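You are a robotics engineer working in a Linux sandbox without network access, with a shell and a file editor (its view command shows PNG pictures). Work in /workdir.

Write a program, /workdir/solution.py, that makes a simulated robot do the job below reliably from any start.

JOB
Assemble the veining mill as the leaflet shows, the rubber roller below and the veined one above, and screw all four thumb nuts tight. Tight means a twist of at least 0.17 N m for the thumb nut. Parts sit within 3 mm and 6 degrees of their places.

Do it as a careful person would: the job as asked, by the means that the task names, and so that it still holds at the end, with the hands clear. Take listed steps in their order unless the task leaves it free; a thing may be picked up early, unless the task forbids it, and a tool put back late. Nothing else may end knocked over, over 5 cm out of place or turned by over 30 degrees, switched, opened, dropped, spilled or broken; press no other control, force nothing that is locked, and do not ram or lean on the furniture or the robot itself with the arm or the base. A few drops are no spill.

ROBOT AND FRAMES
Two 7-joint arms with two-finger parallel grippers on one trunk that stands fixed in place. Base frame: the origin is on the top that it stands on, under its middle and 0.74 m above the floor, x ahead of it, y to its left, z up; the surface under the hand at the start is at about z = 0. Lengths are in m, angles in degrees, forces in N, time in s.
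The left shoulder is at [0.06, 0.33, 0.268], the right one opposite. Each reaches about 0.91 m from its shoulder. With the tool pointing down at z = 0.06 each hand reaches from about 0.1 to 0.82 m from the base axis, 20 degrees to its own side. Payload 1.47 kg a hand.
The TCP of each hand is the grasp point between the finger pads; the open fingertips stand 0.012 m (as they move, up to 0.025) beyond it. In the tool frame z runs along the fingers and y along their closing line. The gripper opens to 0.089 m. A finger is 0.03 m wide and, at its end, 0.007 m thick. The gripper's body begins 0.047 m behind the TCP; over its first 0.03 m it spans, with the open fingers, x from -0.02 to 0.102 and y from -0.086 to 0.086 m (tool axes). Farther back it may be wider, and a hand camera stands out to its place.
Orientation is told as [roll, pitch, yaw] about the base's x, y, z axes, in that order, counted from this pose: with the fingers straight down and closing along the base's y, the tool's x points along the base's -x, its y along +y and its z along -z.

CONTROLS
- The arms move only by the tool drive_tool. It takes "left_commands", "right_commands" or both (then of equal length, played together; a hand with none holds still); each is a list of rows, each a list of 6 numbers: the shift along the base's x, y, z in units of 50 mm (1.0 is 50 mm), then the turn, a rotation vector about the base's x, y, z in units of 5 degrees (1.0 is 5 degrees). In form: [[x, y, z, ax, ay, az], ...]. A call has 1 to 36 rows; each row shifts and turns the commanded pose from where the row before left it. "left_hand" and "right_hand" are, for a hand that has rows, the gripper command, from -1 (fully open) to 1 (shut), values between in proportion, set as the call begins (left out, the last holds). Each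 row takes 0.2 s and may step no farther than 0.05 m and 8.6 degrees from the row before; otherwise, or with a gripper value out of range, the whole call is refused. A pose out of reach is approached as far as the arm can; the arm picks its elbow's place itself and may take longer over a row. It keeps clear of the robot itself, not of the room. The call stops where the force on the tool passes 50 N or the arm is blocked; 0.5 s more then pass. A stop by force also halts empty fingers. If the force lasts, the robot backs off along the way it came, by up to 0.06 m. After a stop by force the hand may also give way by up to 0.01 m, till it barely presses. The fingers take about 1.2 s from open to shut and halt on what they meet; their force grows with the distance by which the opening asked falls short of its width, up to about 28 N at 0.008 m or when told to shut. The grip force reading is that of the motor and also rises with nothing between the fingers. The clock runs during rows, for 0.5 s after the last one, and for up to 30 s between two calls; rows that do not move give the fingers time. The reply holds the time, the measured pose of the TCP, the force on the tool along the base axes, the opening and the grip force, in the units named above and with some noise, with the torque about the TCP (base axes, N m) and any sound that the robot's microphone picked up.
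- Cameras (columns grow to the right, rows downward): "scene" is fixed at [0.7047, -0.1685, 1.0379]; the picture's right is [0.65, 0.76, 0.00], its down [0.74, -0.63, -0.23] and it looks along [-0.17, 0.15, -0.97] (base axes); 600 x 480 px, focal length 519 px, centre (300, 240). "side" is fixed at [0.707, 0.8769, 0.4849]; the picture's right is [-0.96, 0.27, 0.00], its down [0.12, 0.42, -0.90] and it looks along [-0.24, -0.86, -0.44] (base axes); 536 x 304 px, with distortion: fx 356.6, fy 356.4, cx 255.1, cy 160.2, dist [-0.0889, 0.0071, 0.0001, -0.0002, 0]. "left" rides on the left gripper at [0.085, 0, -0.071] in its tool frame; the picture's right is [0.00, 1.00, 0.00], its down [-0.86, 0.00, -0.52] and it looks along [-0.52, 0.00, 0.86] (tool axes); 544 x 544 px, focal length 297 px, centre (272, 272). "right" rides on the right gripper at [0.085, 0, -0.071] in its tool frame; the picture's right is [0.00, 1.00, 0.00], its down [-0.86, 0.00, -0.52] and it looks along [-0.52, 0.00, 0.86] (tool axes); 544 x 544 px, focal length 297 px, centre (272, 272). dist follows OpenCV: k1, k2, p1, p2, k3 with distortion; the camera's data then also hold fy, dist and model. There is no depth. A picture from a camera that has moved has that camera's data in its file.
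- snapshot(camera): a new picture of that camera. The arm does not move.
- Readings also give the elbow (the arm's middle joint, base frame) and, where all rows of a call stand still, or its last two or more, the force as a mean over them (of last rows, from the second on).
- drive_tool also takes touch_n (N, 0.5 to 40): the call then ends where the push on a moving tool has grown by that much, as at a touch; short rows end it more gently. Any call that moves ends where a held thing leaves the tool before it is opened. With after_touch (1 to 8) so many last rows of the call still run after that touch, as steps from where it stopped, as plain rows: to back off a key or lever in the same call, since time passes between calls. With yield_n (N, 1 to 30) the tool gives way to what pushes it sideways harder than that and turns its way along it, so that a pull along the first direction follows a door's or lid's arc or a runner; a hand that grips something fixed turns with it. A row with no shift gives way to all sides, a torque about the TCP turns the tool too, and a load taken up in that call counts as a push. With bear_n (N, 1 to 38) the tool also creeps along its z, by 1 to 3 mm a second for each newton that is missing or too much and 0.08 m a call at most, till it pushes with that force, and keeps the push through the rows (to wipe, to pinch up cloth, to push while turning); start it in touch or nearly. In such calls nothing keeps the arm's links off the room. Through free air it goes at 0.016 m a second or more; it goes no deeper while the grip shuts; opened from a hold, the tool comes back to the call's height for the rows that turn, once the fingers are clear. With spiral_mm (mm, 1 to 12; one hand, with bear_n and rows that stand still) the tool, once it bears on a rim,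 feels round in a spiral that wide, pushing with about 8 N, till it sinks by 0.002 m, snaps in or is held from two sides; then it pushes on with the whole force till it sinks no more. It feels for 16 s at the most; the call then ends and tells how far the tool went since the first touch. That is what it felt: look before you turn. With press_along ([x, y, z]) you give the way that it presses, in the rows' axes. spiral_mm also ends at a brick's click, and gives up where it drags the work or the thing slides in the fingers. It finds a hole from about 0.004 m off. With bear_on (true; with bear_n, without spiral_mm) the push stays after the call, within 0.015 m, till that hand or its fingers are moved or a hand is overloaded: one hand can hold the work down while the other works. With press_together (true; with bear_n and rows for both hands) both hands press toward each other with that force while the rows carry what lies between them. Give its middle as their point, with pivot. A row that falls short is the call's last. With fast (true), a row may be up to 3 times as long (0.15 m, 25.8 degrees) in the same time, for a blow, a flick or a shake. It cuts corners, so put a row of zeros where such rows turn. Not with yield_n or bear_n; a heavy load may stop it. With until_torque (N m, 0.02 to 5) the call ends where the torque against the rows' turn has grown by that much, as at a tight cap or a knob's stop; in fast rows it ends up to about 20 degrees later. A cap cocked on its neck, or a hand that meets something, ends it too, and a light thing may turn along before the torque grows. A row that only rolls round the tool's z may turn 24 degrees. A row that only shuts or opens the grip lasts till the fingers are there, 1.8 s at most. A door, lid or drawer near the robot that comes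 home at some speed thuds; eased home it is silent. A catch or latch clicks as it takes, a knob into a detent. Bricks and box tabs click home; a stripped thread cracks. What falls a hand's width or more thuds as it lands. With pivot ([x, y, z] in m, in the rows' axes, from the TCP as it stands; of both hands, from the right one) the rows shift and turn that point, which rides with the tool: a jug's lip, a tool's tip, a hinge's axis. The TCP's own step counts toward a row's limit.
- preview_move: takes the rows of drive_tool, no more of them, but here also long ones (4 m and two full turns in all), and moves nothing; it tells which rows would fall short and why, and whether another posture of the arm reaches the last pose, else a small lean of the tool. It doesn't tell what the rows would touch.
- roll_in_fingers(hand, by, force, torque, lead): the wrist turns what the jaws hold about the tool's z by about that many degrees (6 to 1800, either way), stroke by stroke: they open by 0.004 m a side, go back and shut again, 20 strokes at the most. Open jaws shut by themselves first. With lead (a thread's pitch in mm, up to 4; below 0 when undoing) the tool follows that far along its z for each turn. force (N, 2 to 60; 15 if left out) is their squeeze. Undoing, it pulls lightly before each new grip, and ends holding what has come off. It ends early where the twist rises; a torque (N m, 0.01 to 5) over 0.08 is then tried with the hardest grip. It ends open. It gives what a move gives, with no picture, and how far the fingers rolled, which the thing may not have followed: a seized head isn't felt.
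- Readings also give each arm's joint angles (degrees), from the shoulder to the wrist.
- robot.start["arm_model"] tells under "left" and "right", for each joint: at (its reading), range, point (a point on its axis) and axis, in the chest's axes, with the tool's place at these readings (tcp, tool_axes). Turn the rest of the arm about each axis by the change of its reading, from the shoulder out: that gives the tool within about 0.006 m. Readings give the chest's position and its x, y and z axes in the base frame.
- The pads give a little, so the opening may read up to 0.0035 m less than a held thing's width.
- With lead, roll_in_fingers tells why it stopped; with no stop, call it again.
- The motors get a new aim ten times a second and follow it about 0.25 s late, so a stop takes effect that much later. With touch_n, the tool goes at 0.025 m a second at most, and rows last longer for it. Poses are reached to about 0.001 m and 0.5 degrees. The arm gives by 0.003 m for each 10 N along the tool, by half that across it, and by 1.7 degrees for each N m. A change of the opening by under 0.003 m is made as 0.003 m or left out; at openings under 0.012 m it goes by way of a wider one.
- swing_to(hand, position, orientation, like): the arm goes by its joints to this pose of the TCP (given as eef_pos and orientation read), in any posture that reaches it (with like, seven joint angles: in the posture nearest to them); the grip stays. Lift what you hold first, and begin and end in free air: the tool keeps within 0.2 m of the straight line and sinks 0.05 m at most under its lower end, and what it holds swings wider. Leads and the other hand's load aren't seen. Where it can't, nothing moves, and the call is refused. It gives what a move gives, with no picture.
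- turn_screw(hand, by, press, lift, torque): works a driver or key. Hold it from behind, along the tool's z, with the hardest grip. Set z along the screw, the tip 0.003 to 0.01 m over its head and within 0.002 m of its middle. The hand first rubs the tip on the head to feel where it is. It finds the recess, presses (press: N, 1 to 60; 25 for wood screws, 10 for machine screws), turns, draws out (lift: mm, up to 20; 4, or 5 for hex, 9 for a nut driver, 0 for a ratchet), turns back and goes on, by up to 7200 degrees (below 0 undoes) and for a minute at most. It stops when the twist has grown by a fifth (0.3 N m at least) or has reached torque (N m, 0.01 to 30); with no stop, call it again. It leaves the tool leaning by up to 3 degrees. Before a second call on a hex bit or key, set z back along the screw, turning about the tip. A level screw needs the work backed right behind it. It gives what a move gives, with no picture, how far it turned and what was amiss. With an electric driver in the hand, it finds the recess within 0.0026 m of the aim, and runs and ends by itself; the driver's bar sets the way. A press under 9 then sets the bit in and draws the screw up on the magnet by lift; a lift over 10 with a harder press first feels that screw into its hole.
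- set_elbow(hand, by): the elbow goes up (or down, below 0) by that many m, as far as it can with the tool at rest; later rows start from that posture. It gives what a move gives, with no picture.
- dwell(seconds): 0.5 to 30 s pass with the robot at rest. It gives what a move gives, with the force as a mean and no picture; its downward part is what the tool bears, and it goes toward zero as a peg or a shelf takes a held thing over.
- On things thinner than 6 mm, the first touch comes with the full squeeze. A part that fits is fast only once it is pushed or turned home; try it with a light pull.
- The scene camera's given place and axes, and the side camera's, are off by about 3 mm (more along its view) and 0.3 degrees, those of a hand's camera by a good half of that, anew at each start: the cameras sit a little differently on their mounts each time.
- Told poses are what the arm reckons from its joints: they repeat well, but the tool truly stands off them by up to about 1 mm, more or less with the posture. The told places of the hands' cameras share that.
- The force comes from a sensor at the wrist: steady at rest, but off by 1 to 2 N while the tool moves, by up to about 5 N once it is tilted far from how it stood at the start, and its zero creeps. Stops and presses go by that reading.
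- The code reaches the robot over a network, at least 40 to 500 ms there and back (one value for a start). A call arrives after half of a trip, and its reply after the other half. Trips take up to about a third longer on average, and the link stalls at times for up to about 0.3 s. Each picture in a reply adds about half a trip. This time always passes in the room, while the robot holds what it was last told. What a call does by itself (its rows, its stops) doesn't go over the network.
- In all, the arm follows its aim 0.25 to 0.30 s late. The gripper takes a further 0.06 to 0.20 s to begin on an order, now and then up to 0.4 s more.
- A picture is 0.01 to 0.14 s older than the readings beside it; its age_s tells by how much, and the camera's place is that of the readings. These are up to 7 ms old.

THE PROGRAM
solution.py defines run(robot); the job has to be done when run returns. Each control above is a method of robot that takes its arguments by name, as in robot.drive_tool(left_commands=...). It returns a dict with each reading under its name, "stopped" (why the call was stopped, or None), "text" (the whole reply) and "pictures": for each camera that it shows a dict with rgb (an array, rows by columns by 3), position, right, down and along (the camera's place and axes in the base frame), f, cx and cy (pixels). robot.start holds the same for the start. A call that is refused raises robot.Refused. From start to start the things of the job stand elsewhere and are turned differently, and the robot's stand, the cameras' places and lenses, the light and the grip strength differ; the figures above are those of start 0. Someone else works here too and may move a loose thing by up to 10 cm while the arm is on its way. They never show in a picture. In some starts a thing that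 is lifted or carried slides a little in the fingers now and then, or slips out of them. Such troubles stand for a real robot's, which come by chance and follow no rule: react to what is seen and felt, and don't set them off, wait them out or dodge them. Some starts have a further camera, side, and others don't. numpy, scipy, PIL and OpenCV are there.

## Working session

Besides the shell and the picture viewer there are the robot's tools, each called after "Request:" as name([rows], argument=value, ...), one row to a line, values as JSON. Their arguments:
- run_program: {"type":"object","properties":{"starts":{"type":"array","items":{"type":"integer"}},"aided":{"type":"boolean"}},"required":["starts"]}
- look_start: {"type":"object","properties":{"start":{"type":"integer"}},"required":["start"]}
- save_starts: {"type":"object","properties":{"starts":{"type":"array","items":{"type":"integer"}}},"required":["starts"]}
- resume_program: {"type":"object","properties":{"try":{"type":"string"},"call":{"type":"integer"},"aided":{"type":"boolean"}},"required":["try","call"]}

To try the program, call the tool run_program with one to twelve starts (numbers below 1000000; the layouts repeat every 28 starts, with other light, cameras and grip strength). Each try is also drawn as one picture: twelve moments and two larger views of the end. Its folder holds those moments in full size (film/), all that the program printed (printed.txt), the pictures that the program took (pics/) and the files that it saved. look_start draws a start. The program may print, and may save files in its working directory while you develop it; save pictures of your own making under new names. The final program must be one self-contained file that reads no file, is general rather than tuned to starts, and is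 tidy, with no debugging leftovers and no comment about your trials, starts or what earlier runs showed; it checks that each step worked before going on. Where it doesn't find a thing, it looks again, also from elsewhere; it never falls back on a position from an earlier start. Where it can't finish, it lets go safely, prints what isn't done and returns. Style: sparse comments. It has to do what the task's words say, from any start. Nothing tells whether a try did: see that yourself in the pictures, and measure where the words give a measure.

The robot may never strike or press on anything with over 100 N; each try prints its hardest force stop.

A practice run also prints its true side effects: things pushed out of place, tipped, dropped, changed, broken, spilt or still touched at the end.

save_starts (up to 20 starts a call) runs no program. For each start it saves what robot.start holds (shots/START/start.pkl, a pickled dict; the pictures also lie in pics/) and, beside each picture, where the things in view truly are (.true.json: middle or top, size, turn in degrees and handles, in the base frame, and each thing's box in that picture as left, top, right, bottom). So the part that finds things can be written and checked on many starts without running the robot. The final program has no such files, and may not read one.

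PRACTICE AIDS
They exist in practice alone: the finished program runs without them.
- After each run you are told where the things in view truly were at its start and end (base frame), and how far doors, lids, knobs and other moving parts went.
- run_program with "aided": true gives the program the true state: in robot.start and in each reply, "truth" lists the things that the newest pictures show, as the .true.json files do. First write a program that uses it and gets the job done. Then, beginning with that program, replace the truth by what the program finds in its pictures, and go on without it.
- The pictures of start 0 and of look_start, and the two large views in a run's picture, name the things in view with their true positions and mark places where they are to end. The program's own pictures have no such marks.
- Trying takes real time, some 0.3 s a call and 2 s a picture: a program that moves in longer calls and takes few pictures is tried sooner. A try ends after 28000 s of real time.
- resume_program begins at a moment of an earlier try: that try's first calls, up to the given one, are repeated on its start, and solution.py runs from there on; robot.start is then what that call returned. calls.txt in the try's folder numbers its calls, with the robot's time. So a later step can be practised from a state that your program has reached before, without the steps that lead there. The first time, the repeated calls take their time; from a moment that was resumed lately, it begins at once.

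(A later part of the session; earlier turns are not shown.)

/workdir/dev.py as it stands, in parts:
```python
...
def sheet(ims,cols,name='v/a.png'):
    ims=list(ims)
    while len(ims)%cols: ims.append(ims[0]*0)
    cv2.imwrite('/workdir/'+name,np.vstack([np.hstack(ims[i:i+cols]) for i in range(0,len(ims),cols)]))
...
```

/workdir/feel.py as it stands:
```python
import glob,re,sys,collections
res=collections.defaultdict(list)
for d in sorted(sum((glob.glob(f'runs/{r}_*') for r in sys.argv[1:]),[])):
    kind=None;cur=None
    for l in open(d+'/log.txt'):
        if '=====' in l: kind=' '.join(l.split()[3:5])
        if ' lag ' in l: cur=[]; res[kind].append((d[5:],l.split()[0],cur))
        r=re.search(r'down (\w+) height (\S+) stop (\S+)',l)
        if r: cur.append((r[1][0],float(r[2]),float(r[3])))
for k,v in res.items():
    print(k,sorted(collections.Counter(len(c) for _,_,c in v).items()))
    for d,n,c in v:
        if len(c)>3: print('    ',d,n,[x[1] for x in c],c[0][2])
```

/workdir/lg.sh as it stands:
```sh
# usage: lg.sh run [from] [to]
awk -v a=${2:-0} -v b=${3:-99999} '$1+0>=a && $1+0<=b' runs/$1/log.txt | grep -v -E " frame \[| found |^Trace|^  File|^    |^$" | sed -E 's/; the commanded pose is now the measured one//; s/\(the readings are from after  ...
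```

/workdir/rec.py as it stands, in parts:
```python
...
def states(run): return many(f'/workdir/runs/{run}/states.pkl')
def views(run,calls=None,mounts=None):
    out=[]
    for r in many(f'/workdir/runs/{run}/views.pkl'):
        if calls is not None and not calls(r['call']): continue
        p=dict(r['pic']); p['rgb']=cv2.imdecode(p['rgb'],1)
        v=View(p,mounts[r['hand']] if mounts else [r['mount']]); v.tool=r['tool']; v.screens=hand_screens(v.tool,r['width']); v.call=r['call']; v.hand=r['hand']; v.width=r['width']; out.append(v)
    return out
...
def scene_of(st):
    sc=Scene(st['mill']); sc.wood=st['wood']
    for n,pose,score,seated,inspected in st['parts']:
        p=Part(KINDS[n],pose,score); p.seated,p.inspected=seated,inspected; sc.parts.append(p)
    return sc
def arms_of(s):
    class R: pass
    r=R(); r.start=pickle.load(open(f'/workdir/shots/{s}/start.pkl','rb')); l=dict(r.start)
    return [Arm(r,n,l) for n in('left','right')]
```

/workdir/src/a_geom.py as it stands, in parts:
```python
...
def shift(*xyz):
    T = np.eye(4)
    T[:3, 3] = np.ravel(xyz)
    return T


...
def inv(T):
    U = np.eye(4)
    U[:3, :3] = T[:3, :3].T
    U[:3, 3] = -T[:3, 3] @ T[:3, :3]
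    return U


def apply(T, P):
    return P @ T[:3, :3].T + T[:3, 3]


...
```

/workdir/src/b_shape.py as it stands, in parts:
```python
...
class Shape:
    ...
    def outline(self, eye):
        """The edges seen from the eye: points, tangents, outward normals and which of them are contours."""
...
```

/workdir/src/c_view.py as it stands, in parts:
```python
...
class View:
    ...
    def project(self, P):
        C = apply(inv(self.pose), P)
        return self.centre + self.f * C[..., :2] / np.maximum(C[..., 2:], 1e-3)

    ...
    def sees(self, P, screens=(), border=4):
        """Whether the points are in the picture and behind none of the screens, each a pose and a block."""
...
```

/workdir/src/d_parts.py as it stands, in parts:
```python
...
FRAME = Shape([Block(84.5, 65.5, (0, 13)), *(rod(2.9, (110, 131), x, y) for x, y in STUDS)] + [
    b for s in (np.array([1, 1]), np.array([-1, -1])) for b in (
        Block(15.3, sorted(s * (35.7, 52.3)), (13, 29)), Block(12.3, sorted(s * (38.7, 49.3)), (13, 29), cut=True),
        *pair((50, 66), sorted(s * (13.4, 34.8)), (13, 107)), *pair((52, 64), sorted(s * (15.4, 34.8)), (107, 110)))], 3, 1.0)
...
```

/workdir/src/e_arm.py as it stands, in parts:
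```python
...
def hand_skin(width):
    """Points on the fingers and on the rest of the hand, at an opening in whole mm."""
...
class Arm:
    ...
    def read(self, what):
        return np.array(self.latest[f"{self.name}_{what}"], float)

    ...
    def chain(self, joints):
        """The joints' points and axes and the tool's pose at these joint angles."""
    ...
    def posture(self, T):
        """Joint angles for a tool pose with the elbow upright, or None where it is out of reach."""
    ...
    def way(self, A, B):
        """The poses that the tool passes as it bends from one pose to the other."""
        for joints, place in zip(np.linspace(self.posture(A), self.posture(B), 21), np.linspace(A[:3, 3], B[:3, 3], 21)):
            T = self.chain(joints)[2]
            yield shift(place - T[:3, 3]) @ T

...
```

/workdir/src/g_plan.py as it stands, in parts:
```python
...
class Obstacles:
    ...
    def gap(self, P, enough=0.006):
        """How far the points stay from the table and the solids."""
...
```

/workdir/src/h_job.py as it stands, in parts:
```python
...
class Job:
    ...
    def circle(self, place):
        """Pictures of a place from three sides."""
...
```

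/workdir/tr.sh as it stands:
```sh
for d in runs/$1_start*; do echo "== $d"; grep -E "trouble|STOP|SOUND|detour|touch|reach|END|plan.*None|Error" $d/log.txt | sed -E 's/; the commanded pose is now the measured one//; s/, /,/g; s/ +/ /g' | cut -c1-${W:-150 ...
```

```bash
cd /workdir; W=150 sh tr.sh 047 | grep -v "the arm was stopped on its way" | uniq -f2 -c | cut -c5-; python slips.py 047; python feel.py 047
```

```text
  1 == runs/047_start162
  1  192 339.5 trouble the part is not where it was 
  1  766 1800.3 END [] 162.740950982 
  1 == runs/047_start163
  1  743 1883.2 END [] 128.119426479 
  1 == runs/047_start164
  1  200 356.9 trouble the part is not where it was 
  1  783 1871.1 END [] 142.26845623 
  1 == runs/047_start165
  1  112 179.8 STOP stopped in row 1 (right hand): the held thing left the tool 
  1  262 490.2 trouble the part is not where it was 
  1  439 789.8 trouble the fingers missed the part 
  1  895 1991.3 END [] 208.083003861 
  1 == runs/047_start166
  1  107 183.6 trouble the part is not where it was 
  8  215 427.8 STOP stopped in row 3 (left hand): the force on the tool passed its limit at 50 N (the readings are from after the stop) 
  1  420 867.0 SOUND ['heard: thud'] 
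  1  420 867.0 STOP stopped (left hand): the held thing left the tool 
  1  468 973.2 STOP stopped in row 3 (left hand): the force on the tool passed its limit at 50 N (the readings are from after the stop) 
  1  493 1025.7 touch [1.7,0.4,-16.3,-0.8,0.3,0.3] [-0.1 -1. 0.8] 
  1  494 1026.7 trouble the fingers met something 
  1  515 1076.6 STOP stopped in row 3 (left hand): the force on the tool passed its limit at 50 N (the readings are from after the stop) 
  1  540 1130.8 touch [-2.4,-0.1,-15.0,0.6,0.2,-0.1] [-0.8 -0.6 0.3] 
  1  541 1131.7 trouble the fingers met something 
  1  558 1167.8 touch [-0.8,-0.4,-21.6,0.6,-0.1,0.4] [-0.3 -1.5 0.3] 
  1  559 1168.8 trouble the fingers met something 
  1  707 1392.3 trouble the part is not in its place 
  1  859 1627.3 trouble the part does not go in 
  1  971 1795.8 trouble the part is not in its place 
  1  971 1795.8 plan bottom bearing False None 
  1 1098 1972.2 trouble the part is not in its place 
  2 1098 1972.2 plan bottom bearing False None 
  1 1098 1972.2 detour bottom bearing 4 ('right',7.0,[418.8,-76.1,47.1,-179.5,-10.0,89.4],[-26.2,0.0,5.4,180.0,80.0,180.0],[517.6,-119.7,47.2,180.0,-10.0,
  1 1105 2006.3 touch [2.3,1.2,-8.6,-0.1,0.7,-0.1] [-0.2 -0.4 2.2] 
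  1 1106 2007.3 trouble the fingers met something 
  2 1121 2029.0 plan bottom bearing False None 
  1 1121 2029.0 detour veined roller 1 ('right',1.5,[364.5,-160.6,50.7,165.1,0.1,68.8],[1.7,0.0,19.5,180.0,-5.0,180.0],[465.4,-241.4,57.2,180.0,-5.0,98.8]
  1 1126 2045.5 trouble the part is not where it was 
  2 1126 2045.5 plan bottom bearing False None 
  1 1126 2045.5 detour bottom bearing 4 None 
  1 1126 2045.5 detour bottom bearing 1 None 
  1 1126 2045.5 detour spring pad 1 ('right',0.0,[454.1,-121.9,38.0,180.0,-0.0,-41.4],[-0.0,-0.0,29.0,-180.0,0.0,-90.0],[505.1,-119.7,38.0,180.0,0.0,-41.4
  2 1141 2076.6 plan bottom bearing False None 
  1 1141 2076.6 detour bottom bearing 4 None 
  1 1141 2076.6 detour bottom bearing 1 None 
  1 1141 2076.6 detour bottom bearing 4 ('right',7.2,[418.9,-84.9,44.5,179.9,20.2,-96.2],[-23.6,0.0,13.1,180.0,-70.0,-0.0],[465.2,-239.7,44.6,180.0,20.0,0
  1 1150 2094.8 trouble the fingers missed the part 
  2 1165 2113.3 plan bottom bearing False None 
  1 1165 2113.3 detour bottom bearing 4 None 
  1 1165 2113.3 detour bottom bearing 1 None 
  1 1176 2140.4 detour veined roller 1 ('right',5.3,[388.1,-149.1,46.5,-180.0,-4.6,-109.9],[-17.0,0.0,16.1,180.0,0.0,-0.0],[462.2,-223.0,53.7,-180.0,0.0,-
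  2 1191 2198.9 plan bottom bearing False None 
  1 1297 2362.3 trouble the part does not go in 
  1 1316 2389.5 plan bottom bearing False None 
  1 1401 2507.6 trouble the part does not go in 
  1 1420 2540.8 plan bottom bearing False None 
  1 1516 2671.7 trouble the part does not go in 
  1 1535 2699.1 plan bottom bearing False None 
  1 1636 2836.5 trouble the part does not go in 
  1 1655 2869.9 plan bottom bearing False None 
  1 1740 2985.9 trouble the part does not go in 
  1 1759 3013.5 plan bottom bearing False None 
  1 1857 3146.4 trouble the part does not go in 
  1 1876 3179.3 plan bottom bearing False None 
  1 1956 3295.0 trouble the part is not in its place 
  2 1956 3295.0 plan bottom bearing False None 
  1 2070 3484.6 trouble the part does not go in 
  1 2080 3503.8 END ['2 x bottom bearing not fitted','1 x rubber roller not fitted','2 x middle bearing not fitted','1 x veined roller not fitted','2 x to
  1 == runs/047_start167
  1  169 288.8 STOP stopped in row 12 (left hand): the held thing left the tool 
  1  481 843.5 STOP stopped in row 6 (left hand): the held thing left the tool 
  1  776 1787.8 END [] 138.530734384 
  1 == runs/047_start168
  1  135 254.5 STOP stopped in row 9 (left hand): the held thing left the tool 
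  1  225 453.9 trouble the part is not where it was 
  1  737 1893.4 END [] 146.202636913 
  1 == runs/047_start169
  1  501 1040.6 STOP stopped in row 5 (left hand): the held thing left the tool 
  1  514 1059.8 plan yoke bar False None 
  1  523 1089.3 STOP stopped in row 13 (left hand): the held thing left the tool 
  1  645 1349.2 plan yoke bar False None 
  1  645 1349.2 detour yoke bar 4 None 
  1  645 1349.2 detour yoke bar 1 None 
  1  645 1349.2 trouble there is no room to take it 
  1  657 1373.2 plan yoke bar False None 
  1  657 1373.2 detour yoke bar 4 None 
  1  657 1373.2 detour yoke bar 1 None 
  1  657 1373.2 trouble there is no room to take it 
  1  668 1397.5 plan yoke bar False None 
  1  668 1397.5 detour yoke bar 4 None 
  1  668 1397.5 detour yoke bar 1 None 
  1  668 1397.5 trouble there is no room to take it 
  1  678 1420.2 plan yoke bar False None 
  1  678 1420.2 detour yoke bar 4 None 
  1  678 1420.2 detour yoke bar 1 None 
  1  678 1420.2 trouble there is no room to take it 
  1  680 1434.9 END ['1 x yoke bar not fitted','4 x thumb nut not fitted'] 294.171366529 
  1 == runs/047_start170
  1  2 5.5 STOP straightened left [40.6,-27.2,-19.9,126.3,-9.2,79.6,-155.6] 
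  1  113 213.5 STOP stopped in row 14 (right hand): the held thing left the tool 
  1  168 341.9 STOP stopped in row 5 (left hand): the held thing left the tool 
  1  252 519.7 trouble the part is not where it was 
  1  338 706.2 STOP stopped in row 6 (right hand): the held thing left the tool 
  1  360 765.5 STOP stopped in row 21 (right hand): the held thing left the tool 
  1  381 832.1 STOP stopped in row 5 (right hand): the held thing left the tool 
  1  879 2307.3 END [] 223.090158882 
  1 == runs/047_start171
  1  527 980.6 SOUND ['heard: thud'] 
  1  527 980.6 STOP stopped (left hand): the held thing left the tool 
  1  868 1988.8 END [] 356.851447783 
  1 == runs/047_start172
  1  2 5.4 STOP straightened left [30.8,-33.6,-15.7,130.9,-8.7,81.9,-161.1] 
  1  116 211.0 trouble the fingers missed the part 
  1  194 397.9 STOP stopped in row 7 (left hand): the held thing left the tool 
  1  263 533.9 STOP stopped in row 9 (left hand): the held thing left the tool 
  1  864 2098.7 END [] 185.507400084 
  1 == runs/047_start173
  1  172 324.0 trouble the part is not where it was 
  1  375 726.7 STOP stopped in row 7 (left hand): the held thing left the tool 
  1  473 898.0 STOP stopped in row 5 (left hand): the held thing left the tool 
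  1  792 1939.1 END [] 133.758307743 
bottom bearing  047_start167  dt 4.8 up  41 gone 110 at [498. 361.] w  2 -> [-40.  45.] d60 tilt 83
bottom bearing  047_start168  dt 5.6 up  60 gone 159 at [582.  35.] w  0 -> [20. -8.] d21 tilt 90
bottom bearing  047_start170  dt 5.0 up  60 gone  92 at [577. 205.] w  0 -> [ 4. 41.] d41 tilt 0
bottom bearing  047_start172  dt 4.8 up  59 gone 122 at [434. 296.] w  0 -> [-30.  26.] d40 tilt 0
bottom bearing  047_start172  dt 8.5 up 131 gone 177 at [425. 171.] w  0 -> [-3.  1.] d3 tilt 0
feed plate      047_start165  dt 5.1 up  88 gone   5 at [ 568. -121.] w  6 -> [-6. 15.] d16 tilt 70
feed plate      047_start166  dt12.4 up 157 gone  11 at [392. 161.] w 28 -> [ 4. 15.] d15 tilt 70
feed plate      047_start170  dt 5.3 up  18 gone  93 at [ 385. -152.] w 12 -> [ -2. -44.] d44 tilt 0
spring pad      047_start173  dt 8.4 up 117 gone 282 at [386. 167.] w  0 -> [-61.  -0.] d61 tilt 2
thumb nut       047_start167  dt 9.9 up  33 gone 402 at [ 426. -131.] w  0 -> [38. -0.] d38 tilt 1
veined roller   047_start170  dt 1.8 up  42 gone   1 at [ 406. -234.] w  0 -> [10.  7.] d12 tilt 5
veined roller   047_start170  dt 2.5 up  56 gone   4 at [ 467. -326.] w 24 -> [-14.   3.] d15 tilt 1
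veined roller   047_start170  dt 7.2 up  55 gone 110 at [ 430. -220.] w 13 -> [-14.  -5.] d15 tilt 5
yoke bar        047_start169  dt 4.2 up  32 gone  78 at [536. 103.] w  0 -> [-5. 43.] d43 tilt 3
yoke bar        047_start169  dt 6.0 up  32 gone 251 at [ 563. -103.] w  0 -> [-11.  67.] d68 tilt 20
yoke bar        047_start171  dt16.7 up 157 gone 361 at [437. -40.] w  0 -> [  1. -97.] d97 tilt 1
yoke bar        047_start173  dt 2.1 up  38 gone   1 at [627. 400.] w  0 -> [1. 1.] d1 tilt 2
feed plate [(1, 17), (2, 2), (4, 1), (6, 1), (10, 1), (11, 2)]
     047_start162 108 [14.2, 13.6, 13.8, 13.9, 14.5, 14.5, 14.3, 14.3, 14.3, 0.7] 0.0
     047_start164 110 [13.6, 13.5, 14.0, 14.6, 14.4, 14.5, 14.2, 13.9, 13.8, 13.9, 0.3] 0.0
     047_start166 583 [18.8, 5.1, 5.1, 5.6, 4.7, 4.5, 4.6, 4.7, 5.0, 4.9, 4.8] -0.0
     047_start167 115 [13.9, 14.1, 13.9, 0.3] 0.0
     047_start171 182 [13.5, 13.5, 13.8, 14.4, 14.3, 0.2] 0.0
bottom bearing [(1, 22), (25, 1), (30, 1), (33, 2), (36, 2), (37, 1), (41, 1), (42, 1), (44, 1), (46, 1), (55, 1)]
     047_start166 626 [94.1, 94.0, 94.5, 94.5, 94.2, 94.2, 94.1, 94.1, 73.5, 72.8, 72.7, 72.9, 72.9, 73.0, 72.7, 72.9, 73.0, 72.7, 72.7, 73.0, 73.0, 73.0, 72.9, 72.9, 73.0, 72.8, 72.9, 70.7, 62.5, 50.5, 50.1, 52.1, 35.1] 34.5
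     047_start166 749 [94.0, 94.0, 94.0, 94.0, 92.0, 91.8, 78.8, 78.7, 78.7, 78.7, 79.6, 79.6, 78.0, 78.0, 78.1, 79.9, 78.1, 77.9, 78.1, 78.2, 78.0, 79.8, 79.5, 78.8, 78.8, 78.5, 78.6, 77.9, 77.8, 77.7, 77.6, 77.4, 77.5, 79.5, 79.1, 79.2, 78.8, 78.6, 78.6, 78.3, 78.5, 79.5, 73.4, 73.4, 73.6, 73.4, 72.8, 73.6, 73.5, 73.5, 72.6, 71.0, 69.5, 52.5, 51.5] 34.5
     047_start166 896 [76.1, 73.5, 73.4, 73.5, 73.2, 73.1, 73.2, 73.4, 73.3, 73.3, 73.4, 73.3, 73.3, 73.3, 73.3, 73.5, 73.3, 73.5, 73.3, 73.3, 73.2, 73.0, 73.3, 73.2, 73.2, 71.8, 62.7, 49.5, 44.7, 36.0] 34.5
     047_start166 987 [77.4, 77.3, 76.7, 76.6, 76.4, 76.1, 77.6, 77.3, 77.0, 76.6, 76.5, 76.7, 77.6, 77.3, 77.6, 77.6, 77.7, 78.9, 78.4, 78.4, 77.9, 78.2, 77.8, 73.0, 73.0, 73.2, 73.2, 72.9, 73.2, 73.2, 73.2, 73.0, 72.9, 73.2, 73.0, 73.2, 73.2, 73.3, 72.0, 69.7, 69.9, 50.9, 47.5, 44.1, 46.6, 34.9] 34.5
     047_start166 1231 [73.2, 73.2, 73.2, 73.2, 73.0, 73.0, 73.5, 73.3, 73.0, 73.0, 73.3, 73.3, 72.7, 72.9, 72.9, 72.9, 73.0, 73.1, 73.3, 73.4, 72.7, 72.7, 73.1, 72.9, 72.9, 73.5, 73.4, 72.7, 72.7, 72.8, 72.7, 73.1, 73.1] 34.5
     047_start166 1329 [73.0, 73.0, 73.1, 73.1, 72.7, 72.7, 73.1, 73.1, 72.7, 72.7, 73.0, 73.0, 72.8, 72.7, 72.7, 72.7, 72.8, 73.0, 73.0, 73.5, 73.1, 72.3, 72.3, 73.0, 73.0, 72.7, 72.7, 73.3, 73.3, 72.4, 72.4, 72.8, 72.8, 73.3, 72.8, 73.3] 34.5
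     047_start166 1433 [73.0, 73.0, 73.0, 73.0, 72.7, 72.7, 72.8, 72.8, 72.7, 72.9, 72.8, 72.8, 72.9, 72.9, 73.0, 73.0, 72.6, 72.8, 72.8, 72.7, 72.9, 72.9, 73.1, 73.0, 71.4, 71.2, 70.6, 70.6, 69.6, 68.0, 73.0, 72.8, 72.8, 72.7, 72.8, 72.8, 71.9, 71.5, 70.4, 69.5, 69.3] 36.6
     047_start166 1548 [64.4, 64.4, 63.8, 65.9, 66.6, 63.6, 63.6, 63.8, 64.2, 65.2, 63.9, 63.9, 64.7, 65.0, 64.8, 64.9, 64.0, 63.5, 63.4, 64.7, 63.8, 63.7, 64.3, 63.8, 63.9, 66.1, 64.3, 64.3, 65.5, 65.1, 63.6, 63.5, 66.6, 64.5, 63.7, 63.6, 63.8, 63.7, 65.6, 65.6, 65.4, 65.3, 65.1, 65.6] 36.6
     047_start166 1668 [70.0, 70.1, 71.9, 71.9, 68.5, 68.9, 69.3, 70.6, 71.0, 69.1, 69.4, 71.9, 68.3, 68.2, 68.8, 69.4, 70.3, 70.7, 72.3, 72.5, 72.6, 72.6, 66.6, 66.7, 67.1, 70.2, 68.0, 68.1, 72.2, 66.5, 67.3, 67.7, 67.6, 67.9, 68.3, 71.1] 34.5
     047_start166 1772 [73.1, 72.8, 72.7, 72.7, 72.8, 72.8, 73.3, 73.0, 73.1, 72.9, 73.1, 73.1, 73.1, 72.7, 72.7, 72.8, 72.9, 73.0, 72.9, 73.0, 73.1, 72.4, 72.6, 73.1, 73.1, 70.9, 71.2, 70.8, 71.0, 73.0, 73.0, 71.5, 71.8, 71.6, 71.4, 71.3, 71.3, 72.7, 72.8, 71.5, 71.5, 70.6] 34.5
     047_start166 1889 [76.5, 76.2, 76.0, 76.1, 76.3, 76.3, 76.1, 76.3, 76.0, 75.3, 76.0, 76.2, 76.3, 76.3, 76.4, 76.4, 75.1, 73.5, 72.4, 58.8, 57.7, 53.9, 55.0, 51.1, 39.3] 34.5
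     047_start166 1996 [72.4, 72.5, 72.5, 72.3, 72.6, 70.4, 70.7, 72.2, 72.2, 72.1, 70.6, 70.6, 72.4, 72.4, 70.4, 70.9, 70.9, 70.6, 71.0, 72.4, 72.4, 72.7, 72.7, 69.6, 69.7, 72.3, 70.0, 70.4, 72.7, 68.7, 69.4, 70.3, 70.4, 70.8, 72.3, 72.0, 72.1] 34.5
rubber roller [(1, 11)]
middle bearing [(1, 22)]
veined roller [(1, 11)]
top bearing [(1, 22)]
spring pad [(1, 22)]
yoke bar [(1, 21)]
thumb nut [(1, 40)]
```

```bash
cd /workdir && W=175 sh lg.sh 047_start166 60 625 | awk '!/ seated again/ || n++<3' | head -90
```

```text
 81 109.4 calib left [425.2,20.3,9,-0,-0,90] [0.6,-0.7,-0.2,0,-0,-0.2] 0.5713996510580714 
 81 109.4 ===== feed plate [ 0. -44. 14.] 
 81 109.4 plan feed plate True ('left',1,0.074,[621.5,-16.7,68.8,180,5,-52],[-0,-5,59.8,-180,5,-90],[474.2,20.3,82.3,-180,5,-0]) 
 86 147.4 hover [-0.0002 -0.0004 -0. ] 0.1 0.53 <o001>
 88 153.4 gripped 0.0581 27.0 [0.3,0.2,0.2,0.2,-0.1,-0.1] [-0.3 -0.3 1. ] 
 88 153.4 legs [[555.6,20.2,100.8,-180,5,-0],[474.2,20.3,223.8,-180,5,-0]] 
 95 164.2 in hand [0,-0,-0] [0.01 0.35 0.5 ] 0.36 <o002>
 96 166.2 lag [0. 0.3] 
 98 170.5 down False height 0.6 stop 0.0 [0.6 0.3] [ 0.5 -0.1] [1.4 0.2 3.7] 
 102 174.2 seated [-0.2,-0.2,0.9,0.6,0.2,0] 0.54 <o003>
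 102 174.2 ===== feed plate [ 0. 44. 14.] 
 102 174.2 plan feed plate True ('left',1.1,0.074,[605,106.9,68.8,180,-5,-62.4],[0,5,59.8,-180,-5,-90],[376.2,20.3,82.3,-180,-5,-0]) 
 107 183.6 hover [-0.0019 0.0024 0. ] 3.1 -0.17 <o004>
 107 183.6 trouble the part is not where it was 
 179 334.0 inspect feed plate [0.5722 0.1319 0.022 ] 70 0.53 
 179 334.0 plan feed plate True ('left',4,0.074,[581.2,107.5,47,179.4,29.7,-70.7],[-0,-14.5,59.6,180,-40,90],[380.3,194,68.6,180,-40,-70.4]) 
 184 361.2 hover [-0.0005 -0.0004 -0. ] 2.1 0.7 <o005>
 186 367.2 gripped 0.0584 27.7 [-0.6,0.1,-0.8,-0.2,-0.2,0] [-0.5 -0.5 1. ] 
 186 367.2 legs [[380.3,194,114.6,180,-40,-70.4]] 
 191 375.8 in hand [0,-0,-0] [0.01 0.08 0.4 ] 0.65 <o006>
 192 379.3 stand True [0.7,-0.8,-0.1,-0,-0.3,-0.1] [ 0. -0.1 -1.8] 
 205 396.6 inspect feed plate [0.3872 0.1816 0.0352] 0 0.53 
 205 396.6 plan feed plate True ('left',1.2,0.074,[385.5,186.3,68.8,-180,-5,-70.2],[0,5,59.8,-180,-5,-90],[376.2,20.3,82.3,-180,-5,-0]) 
 210 414.5 hover [-0.0007 0.0005 -0. ] 0.1 0.48 <o007>
 212 420.5 gripped 0.0581 27.7 [0.1,-0.1,0.3,0.1,0.1,-0.1] [-0.8 -0.8 0.1] 
 212 420.5 legs [[376.2,20.3,223.8,-180,-5,-0]] 
 215 427.8 STOP stopped in row 3 (left hand): the force on the tool passed its limit at 50 N 
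 215 427.8 carry stopped in row 3 (left hand): the force on the tool passed its limit at 50 N [377.2,21,131.6,-179.6,-4.7,-0.2] 0.0581 
 215 427.8 trouble the arm was stopped on its way 
 215 427.8 legs [[384.8,186.8,224,180,-5,-70.4]] 
 220 435.8 in hand [0,-0,-0] [0.01 0.24 0.43] 0.45 <o008>
 221 439.4 stand True [-0,0.4,0.3,-0.1,-0.2,-0.1] [-0.1 -0.6 0.2] 
 234 455.4 inspect feed plate [0.3862 0.1821 0.0353] 0 0.48 
 234 455.4 plan feed plate True ('left',1.5,0.074,[388.9,174.6,67.5,180,0,109.5],[-0,-8,58.5,180,0,90],[373.2,20.3,81,-180,-0,-0]) 
 239 469.5 hover [0.0001 0.0002 0. ] 0.1 0.62 <o009>
 241 475.6 gripped 0.0581 27.5 [-0.6,-0.2,0,0.1,0.1,-0.2] [-0.9 -0.8 -0.1] 
 241 475.6 legs [[373.2,20.3,222.5,-180,-0,-0]] 
 244 482.7 STOP stopped in row 3 (left hand): the force on the tool passed its limit at 50 N 
 244 482.7 carry stopped in row 3 (left hand): the force on the tool passed its limit at 50 N [373.3,21.1,129.1,-179.8,0.7,0] 0.0581 
 244 482.7 trouble the arm was stopped on its way 
 244 482.7 legs [[389,174.8,222.7,180,0,109.4]] 
 249 490.6 in hand [0,0,-0] [0.01 0.28 0.45] 0.52 <o010>
 250 494.1 stand True [-0.5,0.6,-0.3,0,0,0.2] [ 0. -1.5 -0.2] 
 263 513.6 inspect feed plate [0.3868 0.1822 0.0352] 0 0.53 
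 263 513.6 plan feed plate True ('left',1.9,0.074,[385.2,186.9,68.8,180,5,109.1],[0,5,59.8,180,5,90],[376.2,20.3,82.3,180,5,180]) 
 268 527.1 hover [-0.0001 0.0006 -0. ] 0.0 0.63 <o011>
 270 533.5 gripped 0.0581 27.4 [-0.4,-0,-0.3,-0.1,-0.1,0] [ 0.3 -0.9 0.5] 
 270 533.5 legs [[376.2,20.3,223.8,180,5,180]] 
 273 544.0 STOP stopped in row 3 (left hand): the force on the tool passed its limit at 50 N 
 273 544.0 carry stopped in row 3 (left hand): the force on the tool passed its limit at 50 N [376.3,21,130.9,179.4,4.5,-180] 0.0581 
 273 544.0 trouble the arm was stopped on its way 
 273 544.0 legs [[385.1,187.5,224,-180,5,109.1]] 
 278 555.2 in hand [0,-0,0] [0.01 0.26 0.59] 0.58 <o012>
 279 558.7 stand True [-0.2,0.4,-0.2,-0.1,-0.1,0] [-0.5 -1.1 0.9] 
 292 578.8 inspect feed plate [0.3872 0.1822 0.0351] 0 0.52 
 292 578.8 plan feed plate True ('left',4.6,0.074,[383.1,194.2,68.9,-180,-20,-71],[0,12.7,59.9,-180,-20,-90],[368.5,20.3,82.4,-180,-20,-0]) 
 297 597.3 hover [-0.0003 -0.0003 -0. ] 0.1 0.61 <o013>
 299 603.4 gripped 0.0581 27.4 [-0,0.3,0.5,0,0.2,0.2] [-0.1 -0.9 -0.3] 
 299 603.4 legs [[368.5,20.3,223.9,-180,-20,-0]] 
 302 611.4 STOP stopped in row 3 (left hand): the force on the tool passed its limit at 50 N 
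 302 611.4 carry stopped in row 3 (left hand): the force on the tool passed its limit at 50 N [368.3,20.6,126.6,-179.9,-20,-0.1] 0.0581 
 302 611.4 trouble the arm was stopped on its way 
 302 611.4 legs [[382.7,193.8,223.9,-180,-20,-70.9]] 
 307 620.1 in hand [-0,0,0] [-0.01 0.19 -0.21] 0.59 <o014>
 308 623.8 stand True [-0.4,-0.1,0.1,-0.1,0,0.2] [ 0. -1.7 -0.1] 
 321 640.3 inspect feed plate [0.3869 0.1828 0.0351] 0 0.53 
 321 640.3 plan feed plate True ('left',4.7,0.074,[382.8,194.8,68.9,180,20,109],[0,12.7,59.9,180,20,90],[368.5,20.3,82.4,180,20,180]) 
 326 656.2 hover [0. 0.0005 0. ] 0.2 0.57 <o015>
 328 662.3 gripped 0.0581 27.2 [0.4,0.2,-0.1,0.1,-0,0.2] [ 0.2 -1.3 0.2] 
 328 662.3 legs [[368.5,20.3,223.9,180,20,180]] 
 331 672.1 STOP stopped in row 3 (left hand): the force on the tool passed its limit at 50 N 
 331 672.1 carry stopped in row 3 (left hand): the force on the tool passed its limit at 50 N [368.5,20.4,127.5,179.7,19.7,180] 0.0581 
 331 672.1 trouble the arm was stopped on its way 
 331 672.1 legs [[382.8,195.3,224.1,-180,20,109.2]] 
 336 682.7 in hand [-0,4.2,0] [1.59 0.22 5.43] 0.51 <o016>
 337 686.0 stand True [-0.2,-0,-0.1,0.1,0.1,0] [ 0.1 -1.1 -0.7] 
 350 705.7 inspect feed plate [0.3868 0.1829 0.0352] 0 0.53 
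 350 705.7 plan feed plate True ('left',5.1,0.074,[389.9,174,71.7,180,-20,109.2],[-0,-9.4,62.7,180,-20,90],[371.8,20.3,85.2,-180,-20,-0]) 
 355 722.2 hover [ 0.0003 0.0002 -0. ] 0.0 0.7 <o017>
 357 728.7 gripped 0.0581 27.0 [-0.5,0,0.2,-0,-0.1,0.1] [-0.3 -1.3 1.1] 
 357 728.7 legs [[371.8,20.3,226.7,-180,-20,-0]] 
 360 735.8 STOP stopped in row 3 (left hand): the force on the tool passed its limit at 50 N 
 360 735.8 carry stopped in row 3 (left hand): the force on the tool passed its limit at 50 N [371.9,20.6,128.7,-179.6,-20,-0.3] 0.0581 
 360 735.8 trouble the arm was stopped on its way 
 360 735.8 legs [[390.3,174.2,226.8,-180,-20,109.2]] 
 365 743.5 in hand [0,-0,0] [0.01 0.23 0.5 ] 0.58 <o018>
 366 747.1 stand True [-0.1,0.4,-0.3,-0,-0,0] [-0.2 -0.7 1.6] 
 379 767.0 inspect feed plate [0.3872 0.1831 0.0351] 0 0.53 
 379 767.0 plan feed plate True ('left',5.2,0.074,[385.5,187.8,68.8,-180,-5,-70.8],[0,5,59.8,-180,-5,-90],[376.2,20.3,82.3,-180,-5,-0]) 
 384 787.3 hover [-0.0004 0.0003 -0. ] 0.3 0.44 <o019>
```

View /workdir/runs/047_start166/film.png

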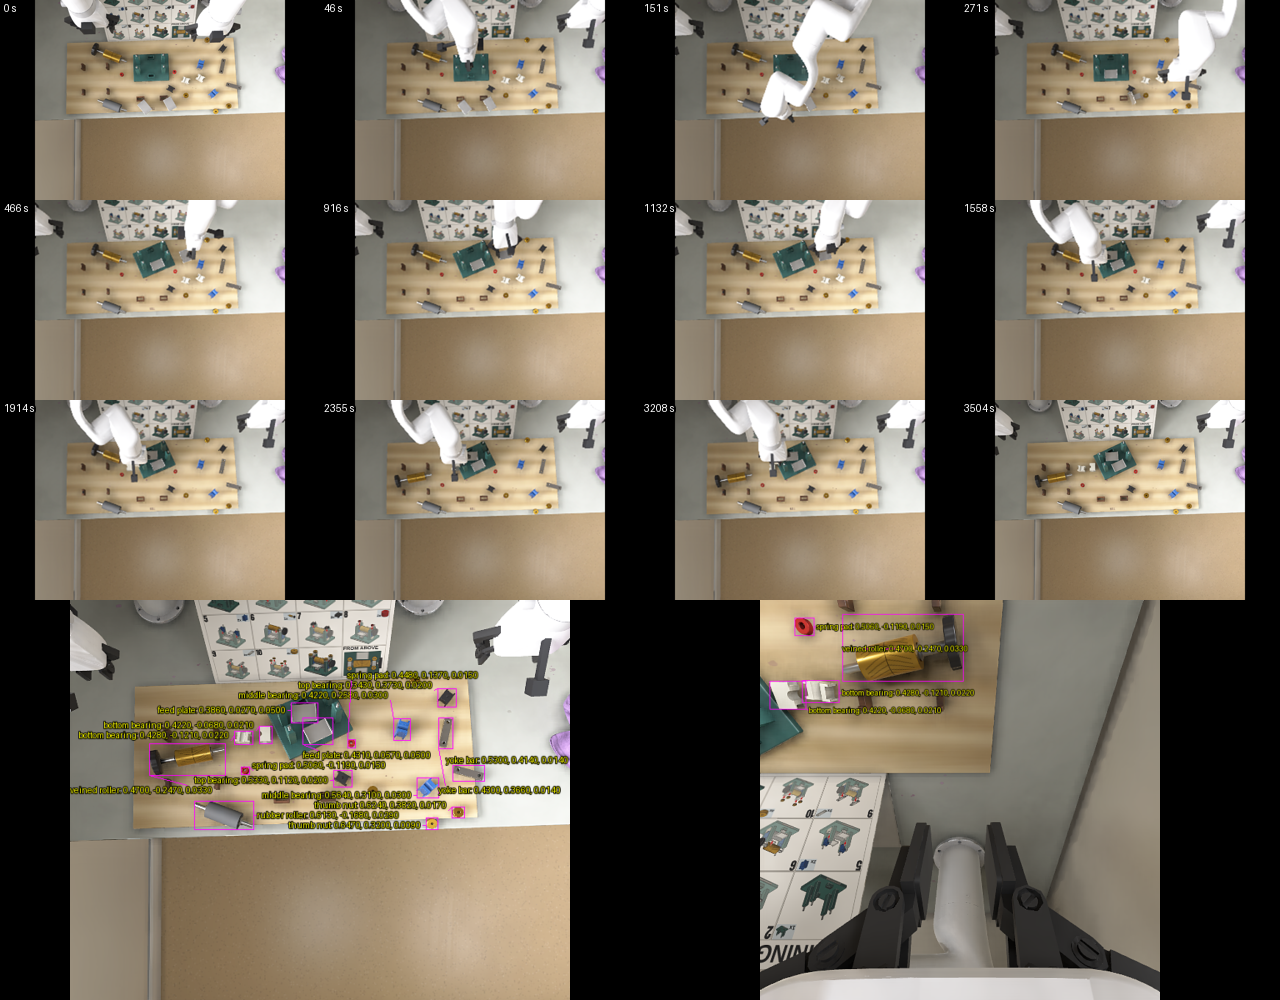

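```bash
cd /workdir && cat > t.py <<'E'
exec(open('rec.py').read())
R='047_start166'; st=states(R)[1]; sc=scene_of(st)
V=views(R,lambda c:160<c<=222); ims=[]
for v in V:
    im=v.rgb[:,:,::-1].copy()
    P=apply(sc.mill,FRAME.outline(apply(inv(sc.mill),v.eye))[0]); P=P[v.sees(P)]
    for q in v.project(P): cv2.circle(im,(int(q[0]),int(q[1])),1,(255,0,255),-1)
    cv2.putText(im,f'{v.call} {v.hand}',(5,25),0,0.9,(0,0,255),2); ims.append(cv2.resize(im,(400,400)))
print([v.call for v in V]); sheet(ims[-12:],4)
E
python t.py; sed -n '180,216p' runs/047_start166/calls.txt | tr '\n' ';'
```

```text
[161, 165, 169, 173, 176, 179, 184, 191, 199, 202, 205, 210, 220]
180 350.2 s drive_tool;181 354.1 s swing_to;182 360.0 s drive_tool;183 361.2 s dwell;184 361.4 s snapshot;185 365.1 s drive_tool;186 367.2 s drive_tool;187 369.5 s drive_tool;188 373.0 s swing_to;189 374.6 s drive_tool;190 375.8 s dwell;191 375.9 s snapshot;192 379.3 s drive_tool;193 380.7 s drive_tool;194 382.0 s drive_tool;195 383.6 s drive_tool;196 385.6 s swing_to;197 386.9 s drive_tool;198 388.1 s dwell;199 388.3 s snapshot;200 391.1 s swing_to;201 392.3 s dwell;202 392.5 s snapshot;203 395.4 s swing_to;204 396.6 s dwell;205 396.8 s snapshot;206 407.8 s drive_tool;207 412.0 s swing_to;208 413.3 s drive_tool;209 414.5 s dwell;210 414.7 s snapshot;211 418.4 s drive_tool;212 420.5 s drive_tool;213 423.5 s drive_tool;214 426.4 s swing_to;215 427.8 s drive_tool;216 430.2 s drive_tool;
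```

View /workdir/v/a.png

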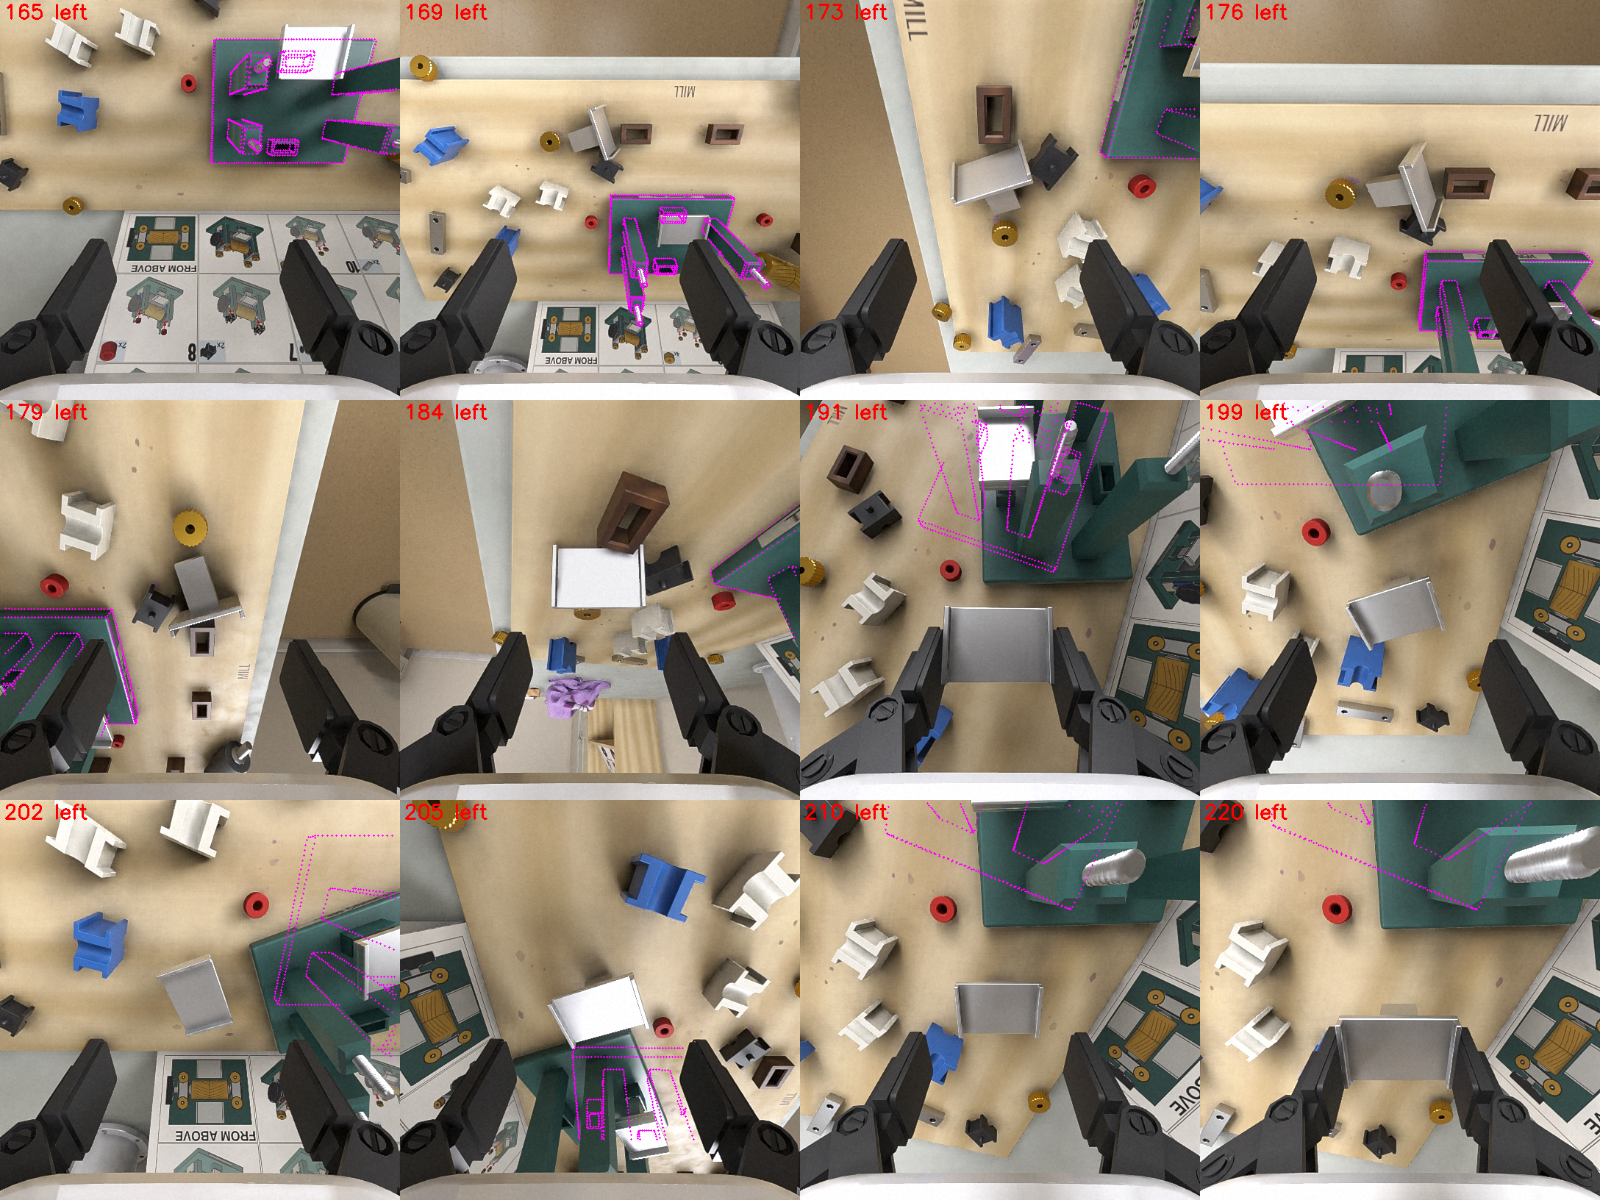

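```bash
cd /workdir && cat > t.py <<'E'
exec(open('rec.py').read())
R='047_start166'; st=states(R)[1]; sc=scene_of(st); L,_=arms_of(26); L.mill=sc.mill
def T_(v):
    T=shift(np.array(v[:3])*1e-3); T[:3,:3]=Rotation.from_euler('xyz',v[3:],degrees=True).as_matrix(); return T
A=T_([581.2,107.5,114.6,179.4,29.7,-70.7]); B=T_([380.3,194,114.6,180,-40,-70.4])
O=Obstacles([(sc.mill,b) for b in FRAME.solids]); load=np.vstack(hand_skin(58))
print(L.posture(A).round(),L.posture(B).round())
print('straight',[round(O.gap(apply(T,load),0.05)*1e3) for T in L.way(A,B)])
W=[L.chain(q)[2] for q in np.linspace(L.posture(A),L.posture(B),21)]
print('joints  ',[round(O.gap(apply(T,load),0.05)*1e3) for T in W]); print(np.array([T[:3,3]*1e3 for T in W[::4]]).round())
E
python t.py; W=175 sh lg.sh 047_start169 495 680 | cut -c1-150
```

```text
[ 30.  45.   2.  70. -19.  89. -35.] [   3.  -19.    6.  163.   73.   38. -122.]
straight [50, 50, 48, 44, 45, 40, 35, 33, 34, 38, 42, 45, 49, 50, 50, 50, 50, 50, 50, 50, 50]
joints   [50, 49, 42, 36, 23, 11, 1, -2, -1, 6, 16, 11, 7, 2, 4, 10, 21, 33, 44, 50, 50]
[[581. 108. 115.]
 [526.  95. 118.]
 [480.  87. 133.]
 [447.  96. 145.]
 [418. 131. 142.]
 [380. 194. 115.]]
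 497 1030.2 hover [-0. 0.0003 0. ] 0.1 0.67 <o045>
 499 1036.4 gripped 0.0179 27.7 [0.2,-0.2,-0.4,-0.1,0.1,-0.1] [-0.1 0.6 -0.4] 
 499 1036.4 legs [[566.7,-128.3,68.5,-180,-0,0],[425.2,-128.4,68.5,-180,-0,0],[425.1,-37.9,194,-180,-0,0]] 
 501 1040.6 STOP stopped in row 5 (left hand): the held thing left the tool 
 501 1040.6 carry stopped in row 5 (left hand): the held thing left the tool [536.2,103,68.7,180,0.2,-73.1] 0.0 
 501 1040.6 trouble the arm was stopped on its way 
 514 1059.8 inspect yoke bar [0.5315 0.1459 0.0137] 3 0.6 
 514 1059.8 plan yoke bar False None 
 514 1059.8 plan yoke bar True ('left',0.3,0.034,[531.5,145.9,36.5,-180,0,-87.4],[-0,-0,27.5,-180,0,-90],[425.1,-37.9,146.5,-180,-0,0]) 
 519 1077.1 hover [0.0001 0.0003 0. ] 0.2 0.62 <o046>
 521 1083.3 gripped 0.0179 27.6 [-0.2,-0,-0.2,-0.1,0,-0] [-0.2 0.4 -0.1] 
 521 1083.3 legs [[566.7,-128.3,68.5,-180,-0,0],[425.2,-128.4,68.5,-180,-0,0],[425.1,-37.9,194,-180,-0,0]] 
 523 1089.3 STOP stopped in row 13 (left hand): the held thing left the tool 
 523 1089.3 carry stopped in row 13 (left hand): the held thing left the tool [563.4,-103.3,69,-179.9,0.1,-7.9] 0.0 
 523 1089.3 trouble the arm was stopped on its way 
 549 1144.8 inspect yoke bar [0.6547 0.0855 0.0072] 85 0.18 
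 610 1275.5 inspect yoke bar [ 0.5523 -0.0363 0.0241] 20 0.48 
 622 1302.3 inspect yoke bar [ 0.249 -0.1827 0.011 ] 23 0.68 
 622 1302.3 plan yoke bar True ('left',2.4,0.034,[550.9,-41.6,47.8,-167.1,-15.3,-34.8],[0,8,27.5,180,0,90],[433.1,-37.9,146.5,-180,-0,0]) 
 628 1317.3 hover [-0.0001 0.0003 -0. ] 0.2 0.59 <o047>
 630 1323.6 gripped 0.0179 28.0 [-0.3,0.2,-0.9,-0.2,0.1,0.1] [-0.1 0.1 0. ] 
 630 1323.6 legs [[574.7,-128.3,66.4,-180,-0,0],[433.2,-128.4,66.4,-180,-0,0],[433.1,-37.9,203.4,-180,-0,0]] 
 638 1337.5 in hand [-0,-0,0] [-0. 0.09 0.15] 0.35 <o048>
 639 1340.0 lag [-0.1 -0.3] 
 641 1344.9 down False height 0.0 stop 0.0 [ 0.1 -0.4] [ 0.2 -0. ] [-0.2 0.3 1.8] 
 645 1349.2 seated [0.3,0.2,-0.6,0.4,0.1,0.1] 0.64 <o049>
 645 1349.2 ===== yoke bar [ 58. 0. 110.] 
 645 1349.2 plan yoke bar False None 
 645 1349.2 detour yoke bar 4 None 
 645 1349.2 detour yoke bar 1 None 
 645 1349.2 shove None 
 645 1349.2 trouble there is no room to take it 
 657 1373.2 inspect yoke bar [ 0.2493 -0.1812 0.0067] 13 0.58 
 657 1373.2 plan yoke bar False None 
 657 1373.2 detour yoke bar 4 None 
 657 1373.2 detour yoke bar 1 None 
 657 1373.2 shove None 
 657 1373.2 trouble there is no room to take it 
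 668 1397.5 inspect yoke bar [ 0.2489 -0.1831 0.0047] 16 0.45 
 668 1397.5 plan yoke bar False None 
 668 1397.5 detour yoke bar 4 None 
 668 1397.5 detour yoke bar 1 None 
 668 1397.5 shove None 
 668 1397.5 trouble there is no room to take it 
 678 1420.2 inspect yoke bar [ 0.249 -0.1823 0.0103] 16 0.56 
 678 1420.2 plan yoke bar False None 
 678 1420.2 detour yoke bar 4 None 
 678 1420.2 detour yoke bar 1 None 
 678 1420.2 shove None 
 678 1420.2 trouble there is no room to take it 
 680 1434.9 END ['1 x yoke bar not fitted','4 x thumb nut not fitted'] 294.171366529 
 680 1434.9 Traceback (most recent call last):
```

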